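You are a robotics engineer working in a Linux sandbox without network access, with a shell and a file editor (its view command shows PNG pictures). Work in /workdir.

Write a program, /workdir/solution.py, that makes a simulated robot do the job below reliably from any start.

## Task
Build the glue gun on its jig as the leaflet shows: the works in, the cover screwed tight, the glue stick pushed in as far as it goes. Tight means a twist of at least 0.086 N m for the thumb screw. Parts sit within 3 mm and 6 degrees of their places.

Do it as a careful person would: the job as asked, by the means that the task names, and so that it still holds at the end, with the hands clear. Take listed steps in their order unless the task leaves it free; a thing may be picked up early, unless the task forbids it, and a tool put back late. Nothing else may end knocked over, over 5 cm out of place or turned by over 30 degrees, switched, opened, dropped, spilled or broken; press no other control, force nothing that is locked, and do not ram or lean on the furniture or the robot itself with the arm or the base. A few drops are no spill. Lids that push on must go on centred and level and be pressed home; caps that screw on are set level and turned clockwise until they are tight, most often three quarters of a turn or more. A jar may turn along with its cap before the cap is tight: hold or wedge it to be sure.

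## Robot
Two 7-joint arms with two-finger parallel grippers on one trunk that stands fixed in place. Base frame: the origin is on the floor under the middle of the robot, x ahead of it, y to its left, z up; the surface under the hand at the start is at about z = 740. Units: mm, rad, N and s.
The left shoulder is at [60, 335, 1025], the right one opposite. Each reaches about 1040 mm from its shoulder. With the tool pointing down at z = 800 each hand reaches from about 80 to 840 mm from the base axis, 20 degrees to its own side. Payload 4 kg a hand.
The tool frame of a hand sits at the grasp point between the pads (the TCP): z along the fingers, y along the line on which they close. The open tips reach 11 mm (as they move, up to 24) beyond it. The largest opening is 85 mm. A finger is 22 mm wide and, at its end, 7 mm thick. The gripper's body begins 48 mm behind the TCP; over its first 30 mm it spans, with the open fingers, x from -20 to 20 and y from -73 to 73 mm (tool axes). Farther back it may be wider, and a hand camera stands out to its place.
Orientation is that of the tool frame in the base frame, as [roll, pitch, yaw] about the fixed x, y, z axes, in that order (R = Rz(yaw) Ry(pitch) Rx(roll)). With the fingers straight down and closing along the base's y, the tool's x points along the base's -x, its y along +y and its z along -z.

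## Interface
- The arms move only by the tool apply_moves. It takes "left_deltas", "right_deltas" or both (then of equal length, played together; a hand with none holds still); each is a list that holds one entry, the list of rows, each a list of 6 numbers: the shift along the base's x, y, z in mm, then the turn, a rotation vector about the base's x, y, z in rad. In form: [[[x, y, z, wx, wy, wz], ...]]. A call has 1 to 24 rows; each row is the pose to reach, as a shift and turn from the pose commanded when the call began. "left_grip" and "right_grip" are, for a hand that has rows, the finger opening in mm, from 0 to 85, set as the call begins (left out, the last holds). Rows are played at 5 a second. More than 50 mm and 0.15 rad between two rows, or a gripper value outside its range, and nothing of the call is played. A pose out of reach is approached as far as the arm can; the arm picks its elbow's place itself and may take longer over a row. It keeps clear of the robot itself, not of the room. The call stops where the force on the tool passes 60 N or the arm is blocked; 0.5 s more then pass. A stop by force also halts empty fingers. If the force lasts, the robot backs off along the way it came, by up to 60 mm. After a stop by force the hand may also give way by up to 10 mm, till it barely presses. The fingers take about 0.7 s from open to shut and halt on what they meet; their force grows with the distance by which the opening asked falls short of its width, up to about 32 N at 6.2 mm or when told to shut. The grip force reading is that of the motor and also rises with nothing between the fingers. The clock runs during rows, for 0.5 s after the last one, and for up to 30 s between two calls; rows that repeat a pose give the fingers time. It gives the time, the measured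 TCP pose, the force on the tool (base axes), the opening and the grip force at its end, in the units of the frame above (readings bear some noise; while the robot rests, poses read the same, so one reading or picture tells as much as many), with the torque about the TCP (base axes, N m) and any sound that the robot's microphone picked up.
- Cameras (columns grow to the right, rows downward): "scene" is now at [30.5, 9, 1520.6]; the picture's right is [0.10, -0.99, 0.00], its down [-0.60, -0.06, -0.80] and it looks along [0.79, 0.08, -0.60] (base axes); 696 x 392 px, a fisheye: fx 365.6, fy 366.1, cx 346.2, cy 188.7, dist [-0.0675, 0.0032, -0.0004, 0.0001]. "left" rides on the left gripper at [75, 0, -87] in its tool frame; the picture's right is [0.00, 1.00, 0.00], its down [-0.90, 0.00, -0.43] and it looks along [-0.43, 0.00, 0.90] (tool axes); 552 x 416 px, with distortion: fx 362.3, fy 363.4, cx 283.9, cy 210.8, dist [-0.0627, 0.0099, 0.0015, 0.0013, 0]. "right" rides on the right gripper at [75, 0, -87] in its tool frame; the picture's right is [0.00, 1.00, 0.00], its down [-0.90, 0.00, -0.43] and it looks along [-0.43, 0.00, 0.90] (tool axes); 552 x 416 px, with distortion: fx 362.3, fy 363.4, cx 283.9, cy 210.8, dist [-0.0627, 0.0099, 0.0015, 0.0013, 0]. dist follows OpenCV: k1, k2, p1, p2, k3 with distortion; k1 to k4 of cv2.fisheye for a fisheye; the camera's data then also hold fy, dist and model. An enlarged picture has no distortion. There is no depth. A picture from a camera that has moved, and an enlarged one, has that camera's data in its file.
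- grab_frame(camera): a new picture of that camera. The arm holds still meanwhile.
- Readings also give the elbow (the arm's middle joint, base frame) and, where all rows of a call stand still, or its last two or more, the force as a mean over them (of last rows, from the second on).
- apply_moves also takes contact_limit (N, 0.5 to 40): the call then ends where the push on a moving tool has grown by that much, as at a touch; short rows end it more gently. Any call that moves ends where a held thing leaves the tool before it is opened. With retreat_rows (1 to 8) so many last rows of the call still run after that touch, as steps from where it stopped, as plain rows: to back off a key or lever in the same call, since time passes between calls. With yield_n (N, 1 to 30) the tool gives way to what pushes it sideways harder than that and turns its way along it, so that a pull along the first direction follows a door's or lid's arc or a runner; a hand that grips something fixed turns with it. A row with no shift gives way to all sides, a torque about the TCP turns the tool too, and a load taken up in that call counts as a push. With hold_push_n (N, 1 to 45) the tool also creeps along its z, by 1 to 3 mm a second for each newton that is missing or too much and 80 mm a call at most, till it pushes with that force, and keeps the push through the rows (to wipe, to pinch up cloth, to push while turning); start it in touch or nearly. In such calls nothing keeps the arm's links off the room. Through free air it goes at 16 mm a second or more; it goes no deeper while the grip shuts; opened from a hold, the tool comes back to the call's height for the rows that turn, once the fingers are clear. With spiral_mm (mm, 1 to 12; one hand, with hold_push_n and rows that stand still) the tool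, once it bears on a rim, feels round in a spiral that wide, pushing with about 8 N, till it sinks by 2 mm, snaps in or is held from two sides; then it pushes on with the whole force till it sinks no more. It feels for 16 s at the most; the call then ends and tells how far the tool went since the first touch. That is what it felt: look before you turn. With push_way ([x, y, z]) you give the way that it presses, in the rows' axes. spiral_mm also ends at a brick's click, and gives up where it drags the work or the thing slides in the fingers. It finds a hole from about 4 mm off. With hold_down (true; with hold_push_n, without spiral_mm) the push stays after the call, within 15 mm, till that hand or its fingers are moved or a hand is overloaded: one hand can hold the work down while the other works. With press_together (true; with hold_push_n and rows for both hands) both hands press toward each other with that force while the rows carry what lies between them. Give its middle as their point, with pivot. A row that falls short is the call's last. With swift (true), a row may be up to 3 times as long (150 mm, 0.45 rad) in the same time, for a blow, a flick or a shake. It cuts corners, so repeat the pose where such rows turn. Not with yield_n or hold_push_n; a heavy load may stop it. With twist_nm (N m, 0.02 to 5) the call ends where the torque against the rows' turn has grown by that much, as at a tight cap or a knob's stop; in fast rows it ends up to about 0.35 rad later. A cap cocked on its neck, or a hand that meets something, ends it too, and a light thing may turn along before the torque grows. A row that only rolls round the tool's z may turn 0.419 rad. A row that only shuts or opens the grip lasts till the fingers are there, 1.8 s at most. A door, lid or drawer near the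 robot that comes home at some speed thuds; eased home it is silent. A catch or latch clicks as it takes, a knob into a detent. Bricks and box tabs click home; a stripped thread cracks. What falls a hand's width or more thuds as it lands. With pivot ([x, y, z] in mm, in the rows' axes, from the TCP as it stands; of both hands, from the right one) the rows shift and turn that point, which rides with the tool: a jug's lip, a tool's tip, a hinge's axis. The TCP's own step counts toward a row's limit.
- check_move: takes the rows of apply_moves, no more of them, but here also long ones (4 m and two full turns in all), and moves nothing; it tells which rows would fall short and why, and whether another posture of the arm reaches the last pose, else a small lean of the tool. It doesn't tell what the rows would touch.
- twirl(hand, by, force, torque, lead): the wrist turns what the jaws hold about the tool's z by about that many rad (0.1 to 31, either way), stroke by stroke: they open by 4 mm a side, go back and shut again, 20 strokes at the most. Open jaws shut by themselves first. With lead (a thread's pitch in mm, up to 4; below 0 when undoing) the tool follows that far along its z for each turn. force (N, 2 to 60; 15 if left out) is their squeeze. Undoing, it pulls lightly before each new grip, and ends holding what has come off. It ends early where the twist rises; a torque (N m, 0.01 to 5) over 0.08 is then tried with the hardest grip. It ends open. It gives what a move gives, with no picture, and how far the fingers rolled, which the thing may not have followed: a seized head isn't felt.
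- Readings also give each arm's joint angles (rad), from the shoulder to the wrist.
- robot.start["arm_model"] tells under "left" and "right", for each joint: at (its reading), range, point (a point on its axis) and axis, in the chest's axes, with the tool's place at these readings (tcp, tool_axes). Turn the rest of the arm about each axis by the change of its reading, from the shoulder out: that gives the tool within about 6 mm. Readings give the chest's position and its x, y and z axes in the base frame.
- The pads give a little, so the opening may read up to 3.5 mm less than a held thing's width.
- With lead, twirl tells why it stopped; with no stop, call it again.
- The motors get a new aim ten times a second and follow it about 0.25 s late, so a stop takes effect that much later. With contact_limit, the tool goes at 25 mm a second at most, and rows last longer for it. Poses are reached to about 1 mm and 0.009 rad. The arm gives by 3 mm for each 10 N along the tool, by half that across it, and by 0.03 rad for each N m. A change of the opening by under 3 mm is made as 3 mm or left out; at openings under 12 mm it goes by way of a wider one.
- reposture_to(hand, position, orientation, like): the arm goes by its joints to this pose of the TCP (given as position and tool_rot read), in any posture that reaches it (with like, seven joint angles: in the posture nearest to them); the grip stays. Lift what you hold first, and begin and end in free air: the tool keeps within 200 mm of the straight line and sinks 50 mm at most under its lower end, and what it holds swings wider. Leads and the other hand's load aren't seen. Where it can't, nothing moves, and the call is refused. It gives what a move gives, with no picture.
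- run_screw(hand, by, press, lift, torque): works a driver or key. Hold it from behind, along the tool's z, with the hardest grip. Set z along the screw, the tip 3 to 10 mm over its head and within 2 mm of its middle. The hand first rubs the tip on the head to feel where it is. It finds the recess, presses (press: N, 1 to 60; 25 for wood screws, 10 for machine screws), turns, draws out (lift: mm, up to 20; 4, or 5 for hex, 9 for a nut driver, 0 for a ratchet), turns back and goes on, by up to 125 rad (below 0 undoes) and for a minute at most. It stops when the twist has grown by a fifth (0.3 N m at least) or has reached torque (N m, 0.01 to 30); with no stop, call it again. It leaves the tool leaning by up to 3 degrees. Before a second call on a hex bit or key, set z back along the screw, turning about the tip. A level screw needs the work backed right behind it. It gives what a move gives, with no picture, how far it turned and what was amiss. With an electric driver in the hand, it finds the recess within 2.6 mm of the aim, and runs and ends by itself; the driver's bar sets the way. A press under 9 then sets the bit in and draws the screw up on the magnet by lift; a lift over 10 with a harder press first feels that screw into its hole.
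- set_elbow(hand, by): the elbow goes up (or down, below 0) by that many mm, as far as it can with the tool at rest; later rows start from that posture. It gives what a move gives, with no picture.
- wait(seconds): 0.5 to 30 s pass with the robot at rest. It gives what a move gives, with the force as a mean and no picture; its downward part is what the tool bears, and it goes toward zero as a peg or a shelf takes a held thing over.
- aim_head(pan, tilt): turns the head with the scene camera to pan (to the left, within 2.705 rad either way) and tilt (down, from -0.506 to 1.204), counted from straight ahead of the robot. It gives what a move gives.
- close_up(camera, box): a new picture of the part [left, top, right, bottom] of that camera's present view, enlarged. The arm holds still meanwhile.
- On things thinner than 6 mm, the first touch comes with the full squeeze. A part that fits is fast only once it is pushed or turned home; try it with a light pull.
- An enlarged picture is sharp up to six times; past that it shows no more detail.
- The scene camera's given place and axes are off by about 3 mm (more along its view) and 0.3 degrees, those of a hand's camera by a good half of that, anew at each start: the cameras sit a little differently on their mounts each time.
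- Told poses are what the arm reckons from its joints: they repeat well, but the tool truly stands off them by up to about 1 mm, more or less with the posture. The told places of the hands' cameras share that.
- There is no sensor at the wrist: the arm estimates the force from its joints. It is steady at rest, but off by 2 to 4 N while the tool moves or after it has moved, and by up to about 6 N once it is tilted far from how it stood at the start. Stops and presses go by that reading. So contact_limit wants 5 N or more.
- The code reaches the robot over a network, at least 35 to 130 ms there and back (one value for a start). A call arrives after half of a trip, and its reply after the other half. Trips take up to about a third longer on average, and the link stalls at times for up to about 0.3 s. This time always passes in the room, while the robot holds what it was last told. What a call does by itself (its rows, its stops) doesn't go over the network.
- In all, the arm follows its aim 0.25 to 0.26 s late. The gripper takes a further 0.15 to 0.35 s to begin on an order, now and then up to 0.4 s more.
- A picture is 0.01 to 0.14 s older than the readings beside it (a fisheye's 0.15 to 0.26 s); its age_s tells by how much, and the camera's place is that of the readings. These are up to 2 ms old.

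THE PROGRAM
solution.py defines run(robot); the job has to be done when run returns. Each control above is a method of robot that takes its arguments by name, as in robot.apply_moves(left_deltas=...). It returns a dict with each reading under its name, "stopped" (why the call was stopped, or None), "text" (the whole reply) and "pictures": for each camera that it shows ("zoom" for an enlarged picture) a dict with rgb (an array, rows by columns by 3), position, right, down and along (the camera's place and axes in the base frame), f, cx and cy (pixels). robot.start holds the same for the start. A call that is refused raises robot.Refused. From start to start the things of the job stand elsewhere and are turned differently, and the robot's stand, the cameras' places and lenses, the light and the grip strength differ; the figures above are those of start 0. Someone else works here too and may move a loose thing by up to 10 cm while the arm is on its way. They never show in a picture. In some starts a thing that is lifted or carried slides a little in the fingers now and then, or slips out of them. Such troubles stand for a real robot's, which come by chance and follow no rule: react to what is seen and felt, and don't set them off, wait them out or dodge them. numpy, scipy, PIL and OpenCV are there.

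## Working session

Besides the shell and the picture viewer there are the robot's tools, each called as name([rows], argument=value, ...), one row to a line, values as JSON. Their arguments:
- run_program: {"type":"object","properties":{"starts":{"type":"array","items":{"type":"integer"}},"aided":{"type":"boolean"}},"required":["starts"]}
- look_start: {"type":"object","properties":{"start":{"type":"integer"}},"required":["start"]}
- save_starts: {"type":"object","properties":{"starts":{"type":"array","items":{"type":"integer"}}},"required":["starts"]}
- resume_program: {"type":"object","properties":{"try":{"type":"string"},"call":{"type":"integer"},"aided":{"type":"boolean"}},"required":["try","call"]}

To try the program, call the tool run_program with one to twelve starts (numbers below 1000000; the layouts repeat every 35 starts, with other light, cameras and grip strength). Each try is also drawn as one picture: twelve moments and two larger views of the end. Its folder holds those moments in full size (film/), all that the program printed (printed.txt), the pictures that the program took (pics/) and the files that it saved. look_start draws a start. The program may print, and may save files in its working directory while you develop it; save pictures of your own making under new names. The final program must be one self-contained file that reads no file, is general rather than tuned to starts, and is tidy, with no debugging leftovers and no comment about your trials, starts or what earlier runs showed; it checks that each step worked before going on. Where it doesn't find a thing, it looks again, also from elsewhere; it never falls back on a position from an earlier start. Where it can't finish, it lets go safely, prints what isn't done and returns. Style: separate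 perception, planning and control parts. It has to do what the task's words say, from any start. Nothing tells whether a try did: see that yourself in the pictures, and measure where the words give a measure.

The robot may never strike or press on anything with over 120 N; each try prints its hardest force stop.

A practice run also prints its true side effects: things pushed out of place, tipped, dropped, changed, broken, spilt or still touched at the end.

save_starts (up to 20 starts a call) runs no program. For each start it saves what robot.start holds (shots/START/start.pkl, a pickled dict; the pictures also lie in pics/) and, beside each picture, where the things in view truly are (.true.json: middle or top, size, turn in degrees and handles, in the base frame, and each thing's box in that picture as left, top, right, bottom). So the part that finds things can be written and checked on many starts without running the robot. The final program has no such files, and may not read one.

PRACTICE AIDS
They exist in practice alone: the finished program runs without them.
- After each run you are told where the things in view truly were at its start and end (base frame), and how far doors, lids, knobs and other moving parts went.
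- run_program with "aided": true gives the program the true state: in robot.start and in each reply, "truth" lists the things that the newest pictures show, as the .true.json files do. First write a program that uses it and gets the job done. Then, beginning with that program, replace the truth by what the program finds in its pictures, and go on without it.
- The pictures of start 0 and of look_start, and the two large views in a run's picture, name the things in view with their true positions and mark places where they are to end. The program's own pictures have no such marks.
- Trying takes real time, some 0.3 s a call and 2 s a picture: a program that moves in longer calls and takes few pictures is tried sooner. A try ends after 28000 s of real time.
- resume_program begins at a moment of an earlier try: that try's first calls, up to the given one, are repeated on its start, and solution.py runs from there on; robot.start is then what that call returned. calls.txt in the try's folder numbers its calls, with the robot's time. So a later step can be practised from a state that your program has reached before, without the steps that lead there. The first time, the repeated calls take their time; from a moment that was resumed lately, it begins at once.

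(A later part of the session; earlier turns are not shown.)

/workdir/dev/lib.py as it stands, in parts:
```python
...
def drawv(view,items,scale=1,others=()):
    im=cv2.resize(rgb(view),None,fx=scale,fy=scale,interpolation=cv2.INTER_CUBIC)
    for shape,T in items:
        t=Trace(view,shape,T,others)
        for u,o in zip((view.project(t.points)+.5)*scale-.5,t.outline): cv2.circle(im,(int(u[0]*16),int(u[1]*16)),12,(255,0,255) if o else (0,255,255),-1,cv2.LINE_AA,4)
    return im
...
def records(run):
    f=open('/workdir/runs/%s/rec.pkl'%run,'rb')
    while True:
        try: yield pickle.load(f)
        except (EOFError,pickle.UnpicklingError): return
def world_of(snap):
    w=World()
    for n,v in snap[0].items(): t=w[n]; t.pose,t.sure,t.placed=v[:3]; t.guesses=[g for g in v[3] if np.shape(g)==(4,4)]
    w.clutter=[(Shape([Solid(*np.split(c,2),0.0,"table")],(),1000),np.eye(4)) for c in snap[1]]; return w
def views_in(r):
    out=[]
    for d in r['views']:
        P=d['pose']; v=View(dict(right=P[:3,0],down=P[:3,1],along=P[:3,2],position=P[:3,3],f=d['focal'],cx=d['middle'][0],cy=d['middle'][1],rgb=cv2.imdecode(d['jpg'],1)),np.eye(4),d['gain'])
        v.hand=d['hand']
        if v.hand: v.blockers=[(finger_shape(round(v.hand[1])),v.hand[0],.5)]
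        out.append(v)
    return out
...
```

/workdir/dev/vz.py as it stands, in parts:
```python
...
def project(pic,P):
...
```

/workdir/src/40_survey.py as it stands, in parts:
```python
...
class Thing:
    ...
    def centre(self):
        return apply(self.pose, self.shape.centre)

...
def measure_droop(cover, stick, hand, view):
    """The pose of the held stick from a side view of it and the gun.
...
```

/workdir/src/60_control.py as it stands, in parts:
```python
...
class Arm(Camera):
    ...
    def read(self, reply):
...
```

run_program(starts=[350,351,352,353,354,356,358,359,361,362], aided=true)

```text
start 350: the program crashed; ended at 263 s after 142 calls; force stops 0; side effects: gunpart stick is still touched; picture: runs/068_start350/film.png
truly, at the start (base frame, mm): heater middle [777.0, 152.0, 758.0], turned 60.0 degrees; red stick sleeve middle [744.0, 289.0, 758.0], turned 174.0 degrees; white feed carriage middle [750.0, 231.0, 758.0], turned 49.0 degrees; black stick guide middle [696.0, 171.0, 758.0], turned 14.0 degrees; glue gun trigger middle [534.0, 193.0, 748.0], turned -168.0 degrees; power switch middle [616.0, 318.0, 746.0], turned -149.0 degrees; pilot light module middle [779.0, 288.0, 761.0], turned 73.0 degrees; battery cell middle [515.0, 66.0, 749.0], turned 125.0 degrees; charging module middle [573.0, 304.0, 745.0], turned 164.0 degrees; glue gun cover middle [666.0, -278.0, 755.0], turned -90.0 degrees; long glue stick middle [799.0, -275.0, 763.0], turned -90.0 degrees; thumb screw middle [588.0, -171.0, 749.0], turned 166.0 degrees; thumb screw middle [593.0, -245.0, 761.0], turned -90.0 degrees; thumb screw middle [547.0, -279.0, 748.0], turned -144.0 degrees; left gun parts board middle [678.0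, 210.0, 748.0], turned -90.0 degrees; glue gun jig middle [678.0, -20.0, 750.0], turned -90.0 degrees
truly, at the end (base frame, mm): heater middle [777.0, 152.0, 758.0], turned 60.0 degrees; red stick sleeve middle [744.0, 289.0, 758.0], turned 174.0 degrees; white feed carriage middle [750.0, 231.0, 758.0], turned 49.0 degrees; black stick guide middle [696.0, 171.0, 758.0], turned 14.0 degrees; glue gun trigger middle [534.0, 193.0, 748.0], turned -168.0 degrees; power switch middle [616.0, 318.0, 746.0], turned -149.0 degrees; pilot light module middle [779.0, 288.0, 761.0], turned 73.0 degrees; battery cell middle [515.0, 66.0, 749.0], turned 125.0 degrees; charging module middle [573.0, 304.0, 745.0], turned 164.0 degrees; glue gun cover middle [673.0, -27.0, 774.0], turned -90.0 degrees; long glue stick middle [739.0, -189.0, 767.0], turned 90.0 degrees; thumb screw middle [588.0, -171.0, 749.0], turned 166.0 degrees; thumb screw middle [593.0, -245.0, 761.0], turned -90.0 degrees; thumb screw middle [547.0, -279.0, 748.0], turned -144.0 degrees; right gun parts board middle [688.0, -275.0, 752.0], turned -90.0 degrees; glue gun housing middle [673.0, -27.0, 765.0], turned -90.0 degrees
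t 263 calls 142 real 573 cpu 128 MB 347
Traceback (most recent call last):
  File "solution.py", line 2927, in run
    _run(robot); raise RuntimeError("experiment only, not the job")
                 ^^^^^^^^^^^^^^^^^^^^^^^^^^^^^^^^^^^^^^^^^^^^^^^^^^
RuntimeError: experiment only, not the job

start 351: the program crashed; ended at 192 s after 101 calls; force stops 0; side effects: gunpart stick is still touched; picture: runs/068_start351/film.png
truly, at the start (base frame, mm): heater middle [703.0, 132.0, 758.0], turned -90.0 degrees; red stick sleeve middle [619.0, 225.0, 758.0], turned -90.0 degrees; white feed carriage middle [650.0, 155.0, 758.0], turned -90.0 degrees; black stick guide middle [590.0, 59.0, 749.0], turned -15.0 degrees; glue gun trigger middle [476.0, 159.0, 748.0], turned -162.0 degrees; power switch middle [577.0, 207.0, 762.0], turned 122.0 degrees; pilot light module middle [723.0, 200.0, 761.0], turned -95.0 degrees; battery cell middle [526.0, 63.0, 749.0], turned -90.0 degrees; charging module middle [548.0, 210.0, 757.0], turned -90.0 degrees; glue gun cover middle [616.0, -328.0, 755.0], turned -90.0 degrees; long glue stick middle [749.0, -325.0, 763.0], turned -90.0 degrees; thumb screw middle [644.0, -196.0, 748.0], turned 22.0 degrees; thumb screw middle [543.0, -295.0, 761.0], turned -90.0 degrees; thumb screw middle [473.0, -325.0, 748.0], turned 25.0 degrees; left gun parts board middle [628.0, 160.0, 748.0], turned -90.0 degrees; right gun parts board middle [638.0, -325.0, 752.0], turned -90.0 degrees
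truly, at the end (base frame, mm): heater middle [703.0, 132.0, 758.0], turned -90.0 degrees; red stick sleeve middle [619.0, 225.0, 758.0], turned -90.0 degrees; white feed carriage middle [650.0, 155.0, 758.0], turned -90.0 degrees; black stick guide middle [590.0, 59.0, 749.0], turned -15.0 degrees; glue gun trigger middle [476.0, 159.0, 748.0], turned -162.0 degrees; power switch middle [577.0, 207.0, 762.0], turned 122.0 degrees; pilot light module middle [723.0, 200.0, 761.0], turned -95.0 degrees; battery cell middle [526.0, 63.0, 749.0], turned -90.0 degrees; charging module middle [548.0, 210.0, 757.0], turned -90.0 degrees; glue gun cover middle [624.0, -77.0, 774.0], turned -90.0 degrees; long glue stick middle [690.0, -239.0, 766.0], turned -89.0 degrees; thumb screw middle [644.0, -196.0, 748.0], turned 22.0 degrees; thumb screw middle [543.0, -295.0, 761.0], turned -90.0 degrees; right gun parts board middle [638.0, -325.0, 752.0], turned -90.0 degrees; glue gun housing middle [623.0, -77.0, 765.0], turned -90.0 degrees; glue gun jig middle [628.0, -70.0, 750.0], turned -90.0 degrees
t 192 calls 101 real 456 cpu 82 MB 365
Traceback (most recent call last):
  File "solution.py", line 2927, in run
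    _run(robot); raise RuntimeError("experiment only, not the job")
                 ^^^^^^^^^^^^^^^^^^^^^^^^^^^^^^^^^^^^^^^^^^^^^^^^^^
RuntimeError: experiment only, not the job

start 352: the program crashed; ended at 191 s after 102 calls; force stops 0; side effects: gunpart stick is still touched; picture: runs/068_start352/film.png
truly, at the start (base frame, mm): heater middle [689.0, 196.0, 758.0], turned -85.0 degrees; red stick sleeve middle [747.0, 296.0, 750.0], turned 99.0 degrees; white feed carriage middle [634.0, 216.0, 758.0], turned -85.0 degrees; black stick guide middle [654.0, 144.0, 758.0], turned 168.0 degrees; glue gun trigger middle [469.0, 25.0, 748.0], turned 106.0 degrees; power switch middle [747.0, 127.0, 754.0], turned 102.0 degrees; pilot light module middle [685.0, 300.0, 761.0], turned -127.0 degrees; battery cell middle [519.0, 187.0, 757.0], turned -96.0 degrees; charging module middle [648.0, 273.0, 757.0], turned -85.0 degrees; glue gun cover middle [616.0, -278.0, 755.0], turned -90.0 degrees; long glue stick middle [749.0, -275.0, 763.0], turned -90.0 degrees; thumb screw middle [543.0, -200.0, 761.0], turned -90.0 degrees; thumb screw middle [709.0, -174.0, 750.0], turned 22.0 degrees; thumb screw middle [501.0, -294.0, 751.0], turned 72.0 degrees; left gun parts board middle [612.0, 219.0, 748.0], turned -85.0 degrees; right gun parts board middle [638.0, -275.0, 752.0], turned -90.0 degrees
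truly, at the end (base frame, mm): heater middle [689.0, 196.0, 758.0], turned -85.0 degrees; red stick sleeve middle [747.0, 296.0, 750.0], turned 99.0 degrees; white feed carriage middle [634.0, 216.0, 758.0], turned -85.0 degrees; black stick guide middle [654.0, 144.0, 758.0], turned 168.0 degrees; glue gun trigger middle [469.0, 25.0, 748.0], turned 106.0 degrees; power switch middle [747.0, 127.0, 754.0], turned 102.0 degrees; pilot light module middle [685.0, 300.0, 761.0], turned -127.0 degrees; battery cell middle [519.0, 187.0, 757.0], turned -96.0 degrees; charging module middle [648.0, 273.0, 757.0], turned -85.0 degrees; glue gun cover middle [624.0, -27.0, 774.0], turned -90.0 degrees; long glue stick middle [690.0, -188.0, 766.0], turned -90.0 degrees; thumb screw middle [543.0, -200.0, 761.0], turned -90.0 degrees; thumb screw middle [709.0, -174.0, 750.0], turned 21.0 degrees; right gun parts board middle [638.0, -275.0, 752.0], turned -90.0 degrees; glue gun housing middle [624.0, -27.0, 765.0], turned -90.0 degrees; glue gun jig middle [628.0, -20.0, 750.0], turned -90.0 degrees
t 191 calls 102 real 441 cpu 76 MB 367
Traceback (most recent call last):
  File "solution.py", line 2927, in run
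    _run(robot); raise RuntimeError("experiment only, not the job")
                 ^^^^^^^^^^^^^^^^^^^^^^^^^^^^^^^^^^^^^^^^^^^^^^^^^^
RuntimeError: experiment only, not the job

start 353: the program crashed; ended at 186 s after 100 calls; force stops 0; side effects: gunpart stick is still touched; picture: runs/068_start353/film.png
truly, at the start (base frame, mm): heater middle [720.0, 127.0, 758.0], turned -123.0 degrees; red stick sleeve middle [563.0, 197.0, 758.0], turned 15.0 degrees; white feed carriage middle [621.0, 149.0, 758.0], turned 59.0 degrees; black stick guide middle [650.0, 105.0, 758.0], turned -90.0 degrees; glue gun trigger middle [576.0, 110.0, 756.0], turned -90.0 degrees; power switch middle [665.0, 269.0, 746.0], turned 14.0 degrees; pilot light module middle [722.0, 193.0, 761.0], turned 16.0 degrees; battery cell middle [469.0, 137.0, 749.0], turned -92.0 degrees; charging module middle [524.0, 198.0, 757.0], turned -57.0 degrees; glue gun cover middle [616.0, -328.0, 755.0], turned -90.0 degrees; long glue stick middle [749.0, -325.0, 763.0], turned -90.0 degrees; thumb screw middle [543.0, -250.0, 761.0], turned -90.0 degrees; thumb screw middle [543.0, -295.0, 761.0], turned -90.0 degrees; thumb screw middle [479.0, -366.0, 748.0], turned 142.0 degrees; left gun parts board middle [628.0, 160.0, 748.0], turned -90.0 degrees; right gun parts board middle [638.0, -325.0, 752.0], turned -90.0 degrees
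truly, at the end (base frame, mm): heater middle [720.0, 127.0, 758.0], turned -123.0 degrees; red stick sleeve middle [563.0, 197.0, 758.0], turned 15.0 degrees; white feed carriage middle [621.0, 149.0, 758.0], turned 59.0 degrees; black stick guide middle [650.0, 105.0, 758.0], turned -90.0 degrees; glue gun trigger middle [576.0, 110.0, 756.0], turned -90.0 degrees; power switch middle [665.0, 269.0, 746.0], turned 14.0 degrees; pilot light module middle [722.0, 193.0, 761.0], turned 16.0 degrees; battery cell middle [469.0, 137.0, 749.0], turned -92.0 degrees; charging module middle [524.0, 198.0, 757.0], turned -57.0 degrees; glue gun cover middle [623.0, -77.0, 774.0], turned -90.0 degrees; long glue stick middle [690.0, -238.0, 766.0], turned -90.0 degrees; thumb screw middle [543.0, -250.0, 761.0], turned -90.0 degrees; thumb screw middle [543.0, -295.0, 761.0], turned -90.0 degrees; right gun parts board middle [638.0, -325.0, 752.0], turned -90.0 degrees; glue gun housing middle [623.0, -77.0, 765.0], turned -90.0 degrees; glue gun jig middle [628.0, -70.0, 750.0], turned -90.0 degrees
t 185 calls 100 real 436 cpu 81 MB 364
Traceback (most recent call last):
  File "solution.py", line 2927, in run
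    _run(robot); raise RuntimeError("experiment only, not the job")
                 ^^^^^^^^^^^^^^^^^^^^^^^^^^^^^^^^^^^^^^^^^^^^^^^^^^
RuntimeError: experiment only, not the job

start 354: the program crashed; ended at 194 s after 103 calls; force stops 0; side effects: gunpart stick is still touched; picture: runs/068_start354/film.png
truly, at the start (base frame, mm): heater middle [732.0, 203.0, 758.0], turned 75.0 degrees; red stick sleeve middle [682.0, 319.0, 749.0], turned -167.0 degrees; white feed carriage middle [681.0, 205.0, 758.0], turned 145.0 degrees; black stick guide middle [650.0, 155.0, 758.0], turned -90.0 degrees; glue gun trigger middle [474.0, 100.0, 748.0], turned -74.0 degrees; power switch middle [530.0, 247.0, 762.0], turned -146.0 degrees; pilot light module middle [700.0, 260.0, 761.0], turned -90.0 degrees; battery cell middle [499.0, 178.0, 754.0], turned 101.0 degrees; charging module middle [540.0, 312.0, 745.0], turned -168.0 degrees; glue gun cover middle [622.0, -284.0, 755.0], turned -87.0 degrees; long glue stick middle [756.0, -274.0, 763.0], turned -87.0 degrees; thumb screw middle [546.0, -209.0, 761.0], turned -87.0 degrees; thumb screw middle [534.0, -171.0, 748.0], turned 13.0 degrees; thumb screw middle [489.0, -370.0, 748.0], turned 173.0 degrees; glue gun housing middle [623.0, -27.0, 765.0], turned -90.0 degrees; right gun parts board middle [644.0, -279.0, 752.0], turned -87.0 degrees
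truly, at the end (base frame, mm): heater middle [732.0, 203.0, 758.0], turned 75.0 degrees; red stick sleeve middle [682.0, 319.0, 749.0], turned -167.0 degrees; white feed carriage middle [681.0, 205.0, 758.0], turned 145.0 degrees; black stick guide middle [650.0, 155.0, 758.0], turned -90.0 degrees; glue gun trigger middle [474.0, 100.0, 748.0], turned -74.0 degrees; power switch middle [530.0, 247.0, 762.0], turned -146.0 degrees; pilot light module middle [700.0, 260.0, 761.0], turned -90.0 degrees; battery cell middle [499.0, 178.0, 754.0], turned 101.0 degrees; charging module middle [540.0, 312.0, 745.0], turned -168.0 degrees; glue gun cover middle [622.0, -27.0, 774.0], turned -89.0 degrees; long glue stick middle [690.0, -188.0, 767.0], turned -89.0 degrees; thumb screw middle [546.0, -209.0, 761.0], turned -87.0 degrees; thumb screw middle [534.0, -171.0, 748.0], turned 13.0 degrees; right gun parts board middle [645.0, -279.0, 752.0], turned -87.0 degrees; glue gun housing middle [623.0, -27.0, 765.0], turned -90.0 degrees; glue gun jig middle [628.0, -20.0, 750.0], turned -90.0 degrees
t 194 calls 103 real 444 cpu 77 MB 370
Traceback (most recent call last):
  File "solution.py", line 2927, in run
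    _run(robot); raise RuntimeError("experiment only, not the job")
                 ^^^^^^^^^^^^^^^^^^^^^^^^^^^^^^^^^^^^^^^^^^^^^^^^^^
RuntimeError: experiment only, not the job

start 356: the program crashed; ended at 203 s after 108 calls; force stops 0; side effects: gunpart stick is still touched; picture: runs/068_start356/film.png
truly, at the start (base frame, mm): heater middle [753.0, 282.0, 758.0], turned -90.0 degrees; red stick sleeve middle [641.0, 361.0, 758.0], turned -4.0 degrees; white feed carriage middle [702.0, 325.0, 758.0], turned 71.0 degrees; black stick guide middle [711.0, 253.0, 758.0], turned -26.0 degrees; glue gun trigger middle [511.0, 240.0, 748.0], turned 92.0 degrees; power switch middle [747.0, 389.0, 762.0], turned 112.0 degrees; pilot light module middle [774.0, 371.0, 761.0], turned -89.0 degrees; battery cell middle [623.0, 311.0, 757.0], turned -90.0 degrees; charging module middle [671.0, 369.0, 757.0], turned -98.0 degrees; glue gun cover middle [666.0, -179.0, 755.0], turned -90.0 degrees; long glue stick middle [799.0, -175.0, 763.0], turned -90.0 degrees; thumb screw middle [741.0, -66.0, 748.0], turned -43.0 degrees; thumb screw middle [593.0, -145.0, 761.0], turned -90.0 degrees; thumb screw middle [504.0, -222.0, 748.0], turned -67.0 degrees; left gun parts board middle [678.0, 310.0, 748.0], turned -90.0 degrees; glue gun jig middle [678.0, 80.0, 750.0], turned -90.0 degrees
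truly, at the end (base frame, mm): heater middle [753.0, 282.0, 758.0], turned -90.0 degrees; red stick sleeve middle [641.0, 361.0, 758.0], turned -4.0 degrees; white feed carriage middle [702.0, 325.0, 758.0], turned 71.0 degrees; black stick guide middle [711.0, 253.0, 758.0], turned -26.0 degrees; glue gun trigger middle [511.0, 240.0, 748.0], turned 92.0 degrees; power switch middle [747.0, 389.0, 762.0], turned 112.0 degrees; pilot light module middle [774.0, 371.0, 761.0], turned -89.0 degrees; battery cell middle [623.0, 311.0, 757.0], turned -90.0 degrees; charging module middle [671.0, 369.0, 757.0], turned -98.0 degrees; glue gun cover middle [673.0, 72.0, 774.0], turned -90.0 degrees; long glue stick middle [740.0, -90.0, 767.0], turned -91.0 degrees; thumb screw middle [741.0, -66.0, 748.0], turned -43.0 degrees; thumb screw middle [593.0, -145.0, 761.0], turned -90.0 degrees; right gun parts board middle [688.0, -175.0, 752.0], turned -90.0 degrees; glue gun housing middle [673.0, 72.0, 765.0], turned -90.0 degrees; glue gun jig middle [678.0, 80.0, 750.0], turned -90.0 degrees
t 202 calls 108 real 454 cpu 80 MB 364
Traceback (most recent call last):
  File "solution.py", line 2927, in run
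    _run(robot); raise RuntimeError("experiment only, not the job")
                 ^^^^^^^^^^^^^^^^^^^^^^^^^^^^^^^^^^^^^^^^^^^^^^^^^^
RuntimeError: experiment only, not the job

start 358: the program crashed; ended at 194 s after 106 calls; force stops 0; side effects: gunpart stick is still touched; picture: runs/068_start358/film.png
truly, at the start (base frame, mm): heater middle [785.0, 241.0, 758.0], turned -132.0 degrees; red stick sleeve middle [640.0, 359.0, 749.0], turned -140.0 degrees; white feed carriage middle [729.0, 223.0, 758.0], turned 32.0 degrees; black stick guide middle [727.0, 164.0, 749.0], turned -18.0 degrees; glue gun trigger middle [563.0, 228.0, 754.0], turned -51.0 degrees; power switch middle [587.0, 307.0, 762.0], turned -180.0 degrees; pilot light module middle [715.0, 298.0, 761.0], turned 64.0 degrees; battery cell middle [536.0, 111.0, 749.0], turned 10.0 degrees; charging module middle [741.0, 354.0, 749.0], turned 0.0 degrees; glue gun cover middle [643.0, -229.0, 755.0], turned -102.0 degrees; long glue stick middle [773.0, -253.0, 763.0], turned -102.0 degrees; thumb screw middle [653.0, -105.0, 748.0], turned 78.0 degrees; thumb screw middle [711.0, -122.0, 748.0], turned 94.0 degrees; thumb screw middle [557.0, -336.0, 748.0], turned -62.0 degrees; left gun parts board middle [678.0, 260.0, 748.0], turned -90.0 degrees; glue gun jig middle [678.0, 30.0, 750.0], turned -90.0 degrees
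truly, at the end (base frame, mm): heater middle [785.0, 241.0, 758.0], turned -132.0 degrees; red stick sleeve middle [640.0, 359.0, 749.0], turned -140.0 degrees; white feed carriage middle [729.0, 223.0, 758.0], turned 32.0 degrees; black stick guide middle [727.0, 164.0, 749.0], turned -18.0 degrees; glue gun trigger middle [563.0, 228.0, 754.0], turned -51.0 degrees; power switch middle [587.0, 307.0, 762.0], turned -180.0 degrees; pilot light module middle [715.0, 298.0, 761.0], turned 64.0 degrees; battery cell middle [536.0, 111.0, 749.0], turned 10.0 degrees; charging module middle [741.0, 354.0, 749.0], turned 0.0 degrees; glue gun cover middle [672.0, 23.0, 774.0], turned -90.0 degrees; long glue stick middle [738.0, -138.0, 767.0], turned -91.0 degrees; thumb screw middle [653.0, -105.0, 748.0], turned 78.0 degrees; thumb screw middle [711.0, -122.0, 748.0], turned 94.0 degrees; right gun parts board middle [665.0, -230.0, 752.0], turned -102.0 degrees; glue gun housing middle [673.0, 23.0, 765.0], turned -90.0 degrees; glue gun jig middle [678.0, 30.0, 750.0], turned -90.0 degrees
t 194 calls 106 real 455 cpu 78 MB 355
Traceback (most recent call last):
  File "solution.py", line 2927, in run
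    _run(robot); raise RuntimeError("experiment only, not the job")
                 ^^^^^^^^^^^^^^^^^^^^^^^^^^^^^^^^^^^^^^^^^^^^^^^^^^
RuntimeError: experiment only, not the job

start 359: the program crashed; ended at 185 s after 101 calls; force stops 0; side effects: gunpart stick is still touched; picture: runs/068_start359/film.png
truly, at the start (base frame, mm): heater middle [715.0, 143.0, 758.0], turned 106.0 degrees; red stick sleeve middle [765.0, 230.0, 749.0], turned 78.0 degrees; white feed carriage middle [701.0, 82.0, 758.0], turned 65.0 degrees; black stick guide middle [629.0, 174.0, 758.0], turned -78.0 degrees; glue gun trigger middle [561.0, 87.0, 756.0], turned 10.0 degrees; power switch middle [696.0, 239.0, 762.0], turned 128.0 degrees; pilot light module middle [700.0, 210.0, 761.0], turned -90.0 degrees; battery cell middle [485.0, 103.0, 749.0], turned -54.0 degrees; charging module middle [533.0, 258.0, 745.0], turned -4.0 degrees; glue gun cover middle [616.0, -328.0, 755.0], turned -90.0 degrees; long glue stick middle [749.0, -325.0, 763.0], turned -90.0 degrees; thumb screw middle [561.0, -209.0, 748.0], turned 67.0 degrees; thumb screw middle [696.0, -214.0, 748.0], turned -152.0 degrees; thumb screw middle [483.0, -375.0, 748.0], turned 28.0 degrees; right gun parts board middle [638.0, -325.0, 752.0], turned -90.0 degrees; left gun parts board middle [628.0, 160.0, 748.0], turned -90.0 degrees
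truly, at the end (base frame, mm): heater middle [715.0, 143.0, 758.0], turned 106.0 degrees; red stick sleeve middle [765.0, 230.0, 749.0], turned 78.0 degrees; white feed carriage middle [701.0, 82.0, 758.0], turned 65.0 degrees; black stick guide middle [629.0, 174.0, 758.0], turned -78.0 degrees; glue gun trigger middle [561.0, 87.0, 756.0], turned 10.0 degrees; power switch middle [696.0, 239.0, 762.0], turned 128.0 degrees; pilot light module middle [700.0, 210.0, 761.0], turned -90.0 degrees; battery cell middle [485.0, 103.0, 749.0], turned -54.0 degrees; charging module middle [533.0, 258.0, 745.0], turned -4.0 degrees; glue gun cover middle [622.0, -77.0, 774.0], turned -90.0 degrees; long glue stick middle [690.0, -239.0, 765.0], turned -90.0 degrees; thumb screw middle [561.0, -209.0, 748.0], turned 67.0 degrees; thumb screw middle [696.0, -214.0, 748.0], turned -152.0 degrees; right gun parts board middle [638.0, -325.0, 752.0], turned -90.0 degrees; glue gun housing middle [623.0, -77.0, 765.0], turned -90.0 degrees; glue gun jig middle [628.0, -70.0, 750.0], turned -90.0 degrees
t 185 calls 101 real 429 cpu 76 MB 366
Traceback (most recent call last):
  File "solution.py", line 2927, in run
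    _run(robot); raise RuntimeError("experiment only, not the job")
                 ^^^^^^^^^^^^^^^^^^^^^^^^^^^^^^^^^^^^^^^^^^^^^^^^^^
RuntimeError: experiment only, not the job

start 361: the program crashed; ended at 192 s after 105 calls; force stops 0; side effects: gunpart stick is still touched; picture: runs/068_start361/film.png
truly, at the start (base frame, mm): heater middle [734.0, 235.0, 758.0], turned -116.0 degrees; red stick sleeve middle [730.0, 317.0, 758.0], turned -5.0 degrees; white feed carriage middle [652.0, 283.0, 758.0], turned 9.0 degrees; black stick guide middle [637.0, 191.0, 758.0], turned -135.0 degrees; glue gun trigger middle [469.0, 121.0, 748.0], turned -31.0 degrees; power switch middle [490.0, 294.0, 746.0], turned 91.0 degrees; pilot light module middle [591.0, 358.0, 745.0], turned -26.0 degrees; battery cell middle [573.0, 261.0, 757.0], turned -90.0 degrees; charging module middle [585.0, 310.0, 757.0], turned -152.0 degrees; glue gun cover middle [611.0, -229.0, 755.0], turned -87.0 degrees; long glue stick middle [743.0, -218.0, 763.0], turned -87.0 degrees; thumb screw middle [533.0, -155.0, 761.0], turned -87.0 degrees; thumb screw middle [649.0, -113.0, 748.0], turned -16.0 degrees; thumb screw middle [539.0, -245.0, 761.0], turned -87.0 degrees; left gun parts board middle [628.0, 260.0, 748.0], turned -90.0 degrees; glue gun jig middle [628.0, 30.0, 750.0], turned -90.0 degrees
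truly, at the end (base frame, mm): heater middle [734.0, 235.0, 758.0], turned -116.0 degrees; red stick sleeve middle [730.0, 317.0, 758.0], turned -5.0 degrees; white feed carriage middle [652.0, 283.0, 758.0], turned 9.0 degrees; black stick guide middle [637.0, 191.0, 758.0], turned -135.0 degrees; glue gun trigger middle [469.0, 121.0, 748.0], turned -31.0 degrees; power switch middle [490.0, 294.0, 746.0], turned 91.0 degrees; pilot light module middle [591.0, 358.0, 745.0], turned -26.0 degrees; battery cell middle [573.0, 261.0, 757.0], turned -90.0 degrees; charging module middle [585.0, 310.0, 757.0], turned -152.0 degrees; glue gun cover middle [623.0, 22.0, 774.0], turned -91.0 degrees; long glue stick middle [689.0, -140.0, 766.0], turned -91.0 degrees; thumb screw middle [533.0, -155.0, 761.0], turned -87.0 degrees; thumb screw middle [649.0, -113.0, 748.0], turned -16.0 degrees; right gun parts board middle [632.0, -224.0, 752.0], turned -87.0 degrees; glue gun housing middle [623.0, 22.0, 765.0], turned -90.0 degrees; glue gun jig middle [628.0, 30.0, 750.0], turned -90.0 degrees
t 192 calls 105 real 440 cpu 82 MB 379
Traceback (most recent call last):
  File "solution.py", line 2927, in run
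    _run(robot); raise RuntimeError("experiment only, not the job")
                 ^^^^^^^^^^^^^^^^^^^^^^^^^^^^^^^^^^^^^^^^^^^^^^^^^^
RuntimeError: experiment only, not the job

start 362: the program crashed; ended at 207 s after 104 calls; force stops 0; side effects: gunpart stick is still touched; picture: runs/068_start362/film.png
truly, at the start (base frame, mm): heater middle [748.0, 262.0, 758.0], turned -110.0 degrees; red stick sleeve middle [646.0, 299.0, 758.0], turned 129.0 degrees; white feed carriage middle [742.0, 183.0, 758.0], turned 166.0 degrees; black stick guide middle [684.0, 160.0, 751.0], turned 12.0 degrees; glue gun trigger middle [601.0, 186.0, 756.0], turned -64.0 degrees; power switch middle [699.0, 370.0, 746.0], turned 173.0 degrees; pilot light module middle [816.0, 262.0, 745.0], turned 85.0 degrees; battery cell middle [522.0, 217.0, 749.0], turned 171.0 degrees; charging module middle [637.0, 353.0, 745.0], turned 27.0 degrees; glue gun cover middle [676.0, -232.0, 755.0], turned -91.0 degrees; long glue stick middle [809.0, -230.0, 763.0], turned -91.0 degrees; thumb screw middle [748.0, -93.0, 748.0], turned -88.0 degrees; thumb screw middle [623.0, -108.0, 748.0], turned 27.0 degrees; thumb screw middle [517.0, -266.0, 748.0], turned 4.0 degrees; left gun parts board middle [678.0, 260.0, 748.0], turned -90.0 degrees; right gun parts board middle [698.0, -228.0, 752.0], turned -91.0 degrees
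truly, at the end (base frame, mm): heater middle [748.0, 262.0, 758.0], turned -110.0 degrees; red stick sleeve middle [646.0, 299.0, 758.0], turned 129.0 degrees; white feed carriage middle [742.0, 183.0, 758.0], turned 166.0 degrees; black stick guide middle [684.0, 160.0, 751.0], turned 12.0 degrees; glue gun trigger middle [601.0, 186.0, 756.0], turned -64.0 degrees; power switch middle [699.0, 370.0, 746.0], turned 173.0 degrees; pilot light module middle [816.0, 262.0, 745.0], turned 85.0 degrees; battery cell middle [522.0, 217.0, 749.0], turned 171.0 degrees; charging module middle [637.0, 353.0, 745.0], turned 27.0 degrees; glue gun cover middle [673.0, 23.0, 774.0], turned -90.0 degrees; long glue stick middle [740.0, -138.0, 767.0], turned -90.0 degrees; thumb screw middle [748.0, -93.0, 748.0], turned -88.0 degrees; thumb screw middle [623.0, -108.0, 748.0], turned 27.0 degrees; right gun parts board middle [698.0, -228.0, 752.0], turned -91.0 degrees; glue gun housing middle [673.0, 23.0, 765.0], turned -90.0 degrees; glue gun jig middle [678.0, 30.0, 750.0], turned -90.0 degrees
t 206 calls 104 real 456 cpu 76 MB 353
Traceback (most recent call last):
  File "solution.py", line 2927, in run
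    _run(robot); raise RuntimeError("experiment only, not the job")
                 ^^^^^^^^^^^^^^^^^^^^^^^^^^^^^^^^^^^^^^^^^^^^^^^^^^
RuntimeError: experiment only, not the job
```

```bash
cd /workdir && cp old/solution_063.py solution.py; for d in runs/068_*; do echo "## $d"; grep -E "OFF|droop|left over|error cover|TROUBLE" $d/log.txt | cut -c1-170; done
```

```text
## runs/068_start350
 208 c116   error cover ([0.2 0.1 0.6] [-0.   0.  -0.2]) [0.6 0.6 0.6]
 217 c120   OFF (0.67 0.55 0.58)
 251 c135   droop 0.35 tip [ 0.  -0.6 -1.8] end [ 0.  -0.6 -0.2]  head [-2.3 -0.9  0.2] n14
 254 c136    left over at tip [0. 0. 0.] True cpu 0.91
 256 c138   droop 0.35 tip [-0.  -0.4  4.6] end [ 0.  -0.3  0.9] USED head [-2.3 -0.9  0.3] n15
 258 c139    left over at tip [0.7 0.  2.8] True cpu 0.82
 260 c141   droop 0.35 tip [-0.  -0.9 -8.5] end [-0.  -0.6  1.3] USED head [-2.3 -0.9  0.2] n16
 263 c142    left over at tip [0.9 0.  3.5] True cpu 0.72
## runs/068_start351
 141 c77   error cover ([0.1 0.2 0.7] [ 0. -0. -0.]) [0.7 0.7 0.7]
 150 c81   OFF (1.15 0.85 0.92)
 180 c94   droop 0.36 tip [-0.  -0.1 -2.7] end [ 0.  -0.1  1.8] USED head [ 0.2 -0.6 -2.8] n12
 183 c95    left over at tip [0.1 0.  2.7] True cpu 1.18
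 184 c97   droop 0.35 tip [ 0.1 -0.2  5.1] end [ 0.1 -0.2  2. ] USED head [ 0.2 -0.5 -2.8] n13
 187 c98    left over at tip [-0.  -0.1  2.3] True cpu 1.05
 189 c100   droop 0.35 tip [-0.  -0.  -7.5] end [0.  0.2 2.2] USED head [ 0.3 -0.5 -2.8] n14
 192 c101    left over at tip [-0.   0.   2.6] True cpu 1.06
## runs/068_start352
 142 c78   error cover ([-0.5 -0.   0.7] [ 0. -0.  0.]) [0.7 0.7 0.6]
 151 c82   OFF (0.64 0.71 0.74)
 178 c95   droop 0.36 tip [-0.  -0.1 -1.3] end [-0.  -0.1 -1.5]  head [-1.5 -0.6  1. ] n12
 181 c96    left over at tip [ 0. -0.  0.] True cpu 0.92
 183 c98   droop 0.36 tip [-0.1 -0.5  6.3] end [-0.1 -0.3 -2.1] USED head [-1.5 -0.6  1. ] n13
 186 c99    left over at tip [0.4 0.1 1.1] True cpu 1.08
 188 c101   droop 0.34 tip [-0.  -0.6 -3.5] end [-0.1 -0.6 -1.7] USED head [-1.5 -0.6  1. ] n14
 191 c102    left over at tip [ 0.5  0.  -1.5] True cpu 1.08
## runs/068_start353
 133 c76   error cover ([-0.6  0.2  0.7] [-0.   0.   0.1]) [0.7 0.7 0.7]
 142 c80   OFF (0.18 0.68 0.71)
 173 c93   droop 0.37 tip [-0.1 -0.2 -1.2] end [-0.1 -0.2 -1.2]  head [-3.1  0.1  0.9] n12
 176 c94    left over at tip [0. 0. 0.] True cpu 1.08
 177 c96   droop 0.40 tip [-0.1 -0.4  5.3] end [-0.1 -0.2 -2.4] USED head [-3.1  0.1  0.9] n13
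 181 c97    left over at tip [0.2 0.1 2.2] True cpu 1.19
 182 c99   droop 0.37 tip [-0.  -0.  -2.6] end [-0.   0.  -0.6] USED head [-3.1  0.1  0.9] n14
 185 c100    left over at tip [ 0.1  0.  -2.3] True cpu 1.02
## runs/068_start354
 144 c79   error cover ([ 0.3 -0.2  0.6] [ 0.  -0.   0.1]) [0.6 0.6 0.6]
 153 c83   OFF (1.57 0.73 0.80)
 181 c96   droop 0.37 tip [-0.1 -0.1  0.7] end [-0.1 -0.1 -1.2]  head [-2.   2.3  2.1] n12
 184 c97    left over at tip [-0.  0.  0.] True cpu 1.01
 186 c99   droop 0.38 tip [-0.1 -0.6  6.3] end [-0.  -0.5 -1.1] USED head [-1.9  2.3  2. ] n13
 189 c100    left over at tip [0.4 0.1 1.2] True cpu 0.90
 191 c102   droop 0.37 tip [-0.1 -0.3 -5.8] end [-0.  -0.2  0. ] USED head [-1.8  2.3  2. ] n14
 194 c103    left over at tip [0.3 0.1 0.9] True cpu 1.10
## runs/068_start356
 148 c82   error cover ([ 0.8 -0.2  1. ] [ 0.  -0.   0.1]) [1. 1. 1.]
 156 c86   OFF (0.93 0.99 1.03)
 190 c101   droop 0.39 tip [-0.5 -0.4  1.9] end [ 0.1 -0.3 -0.5]  head [ 1.5  0.7 -2.3] n12
 193 c102    left over at tip [ 0. -0. -0.] True cpu 1.05
 195 c104   droop 0.41 tip [-2.5 -0.8  9.1] end [ 0.2 -0.5 -0.8] USED head [ 1.4  0.7 -2.3] n13
 198 c105    left over at tip [ 0.6  0.  -2. ] True cpu 1.11
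 200 c107   droop 0.38 tip [ 1.  -0.4 -3.7] end [ 0.2 -0.4 -0.7] USED head [ 1.4  0.7 -2.3] n14
 202 c108    left over at tip [ 0.3  0.  -1.2] True cpu 0.84
## runs/068_start358
 141 c81   error cover ([-0.6 -1.1  0.8] [-0.  -0.   0.2]) [0.8 0.8 0.8]
 149 c85   OFF (0.92 0.76 0.82)
 182 c99   droop 0.34 tip [-0.1 -0.5 -0.6] end [-0.1 -0.5 -0.9]  head [-1.4  0.4  0.4] n12
 185 c100    left over at tip [0. 0. 0.] True cpu 1.02
 186 c102   droop 0.33 tip [-0.1 -0.3 -4.8] end [-0.1 -0.3 -1.5] USED head [-1.4  0.4  0.4] n13
 189 c103    left over at tip [ 0.1 -0.1 -2.7] True cpu 1.13
 191 c105   droop 0.35 tip [-0.  -0.7  4.6] end [-0.1 -0.6 -1.3] USED head [-1.5  0.4  0.5] n14
 194 c106    left over at tip [-0.7 -0.   0.3] True cpu 0.80
## runs/068_start359
 135 c77   error cover ([-0.3  0.7  0.6] [ 0. -0. -0.]) [0.6 0.6 0.6]
 144 c81   OFF (1.19 0.62 0.69)
 173 c94   droop 0.33 tip [ 0.  -0.2  1.1] end [ 0.  -0.2  1.7]  head [ 1.2 -0.3  1.2] n12
 176 c95    left over at tip [ 0. -0.  0.] True cpu 1.07
 178 c97   droop 0.34 tip [ 0.1 -0.5  7.7] end [ 0.1 -0.3  1. ] USED head [ 1.1 -0.3  1.2] n13
 180 c98    left over at tip [ 0.2 -0.1 -0.3] True cpu 0.80
 182 c100   droop 0.36 tip [ 0.  -0.1 -2. ] end [ 0.  -0.   0.8]  head [ 1.3 -0.3  1.1] n14
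 185 c101    left over at tip [ 0.2  0.  -4.9] True cpu 1.06
## runs/068_start361
 145 c81   error cover ([0.4 0.1 0.8] [-0.  -0.  -0.1]) [0.8 0.8 0.8]
 154 c85   OFF (1.51 0.65 0.72)
 180 c98   droop 0.37 tip [-0.  -0.7  0.7] end [-0.  -0.7  0.4]  head [-0.5  0.6  0.7] n12
 183 c99    left over at tip [-0. -0. -0.] True cpu 1.11
 184 c101   droop 0.39 tip [ 0.  -0.9  7.6] end [-0.  -0.7 -0.3] USED head [-0.5  0.6  0.7] n13
 187 c102    left over at tip [ 0.6  0.  -0.2] True cpu 0.98
 189 c104   droop 0.38 tip [-0.  -0.4 -4.2] end [ 0.  -0.3  0.9] USED head [-0.4  0.6  0.6] n14
 192 c105    left over at tip [ 0.5  0.  -0.7] True cpu 0.93
## runs/068_start362
 152 c79   error cover ([-0.1  0.2  0.7] [ 0.  -0.   0.1]) [0.7 0.7 0.7]
 160 c83   OFF (0.30 0.77 0.89)
 194 c97   droop 0.39 tip [-0.1 -0.4 -0.4] end [-0.1 -0.4 -0.8]  head [-0.6  0.6 -0.4] n12
 197 c98    left over at tip [ 0. -0.  0.] True cpu 1.10
 199 c100   droop 0.36 tip [-0.1 -0.9 -6.8] end [-0.1 -0.7  0.6] USED head [-0.6  0.5 -0.3] n13
 202 c101    left over at tip [-0.2 -0.1 -0.4] True cpu 1.12
 204 c103   droop 0.42 tip [-0.1 -0.1  4.3] end [-0.1  0.  -1.2] USED head [-0.6  0.6 -0.4] n14
 206 c104    left over at tip [-0.4 -0.1  0.2] True cpu 0.84
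```

```bash
cd /workdir && cat > dev/z2.py <<'E'
exec(open('/workdir/dev/lib.py').read())
ims=[]
for s in (350,351,353,359):
    rs=[r for r in records('068_start%d'%s) if r['what']=='droop']
    r=rs[0]; w=world_of(r['world']); v=views_in(r)[0]; st=w['stick']
    T=measure_droop(w['cover'],st,r['hand'],v)
    u=v.project(st.centre[None])[0]; x,y=int(u[0]*3),int(u[1]*3)
    ims.append(np.hstack([drawv(v,it,3)[y-110:y+110,x-430:x+330] for it in ([],[(st.shape,st.pose),(w['cover'].shape,w['cover'].pose)])]))
cv2.imwrite('/workdir/tmp/a.png',np.vstack(ims)[...,::-1])
E
timeout 200 python dev/z2.py; grep -n "class Head" -A42 src/60*.py; grep -n '"stick"' src/20_models.py
```

```text
37:class Head(Camera):
38-    def __init__(self, robot):
39-        super().__init__(robot, "scene")
40-        robot.aim_head(pan=0.0, tilt=0.85)
41-        self.pose = camera_pose(robot.grab_frame(camera="scene")["pictures"]["scene"])
42-        spot = np.array([400, 0, TABLE])
43-        self.gain = white_balance(self.look(spot, 400), spot, (50, 300))
44-
45-    def look(self, centre, radius):
46-        return View(self.close_up(centre, radius, self.pose, 1.0), self.correction, self.gain)
47-
48-
49-class Arm(Camera):
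50-    """An arm with its gripper and camera. aim is the pose that the robot was last told."""
51-
52-    def __init__(self, robot, side):
53-        super().__init__(robot, side)
54-        self.side = side
55-        self.read(robot.start)
56-        self.aim, self.samples = self.pose, 6
57-        self.mount = inverse(self.pose) @ camera_pose(self.lens)
58-        self.home = hand_pose((380, 430 * SIGNS[side], 1040), 65 * SIGNS[side])
59-        self.load = np.zeros((0, 3))
60-        self.height_errors = [0.5]
61-
62-    def read(self, reply):
63-        turned = Rotation.from_euler("xyz", reply[self.side + "_tool_rot"]).as_matrix()
64-        self.pose = pose(turned, reply[self.side + "_position"])
65-        self.width = reply[self.side + "_width"]
66-        self.force = np.array(reply[self.side + "_wrist_force"])
67-        _, shoulder, _, _, _, wrist, roll = np.degrees(reply[self.side + "_joint angles"])
68-        self.roll, self.twisted = -SIGNS[self.side] * roll, min(shoulder, wrist) < -5
69-        return reply["stopped"]
70-
71-    def play(self, rows, grip=None, **options):
72-        options[self.side + "_deltas"] = [np.asarray(rows, float).tolist()]
73-        if grip is not None:
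74-            options[self.side + "_grip"] = float(min(grip, 85))
75-        return self.read(self.robot.apply_moves(**options))
76-
77-    def follow(self, poses, grip=None, free=False, **options):
78-        """Pass through the poses; returns why the robot stopped short, if it did."""
79-        for first in range(0, len(poses), 22):
219:        Kind("stick", Shape([rod(-75 * X, 75 * X, 7, "white", 0.7)], (), 1.5),
```

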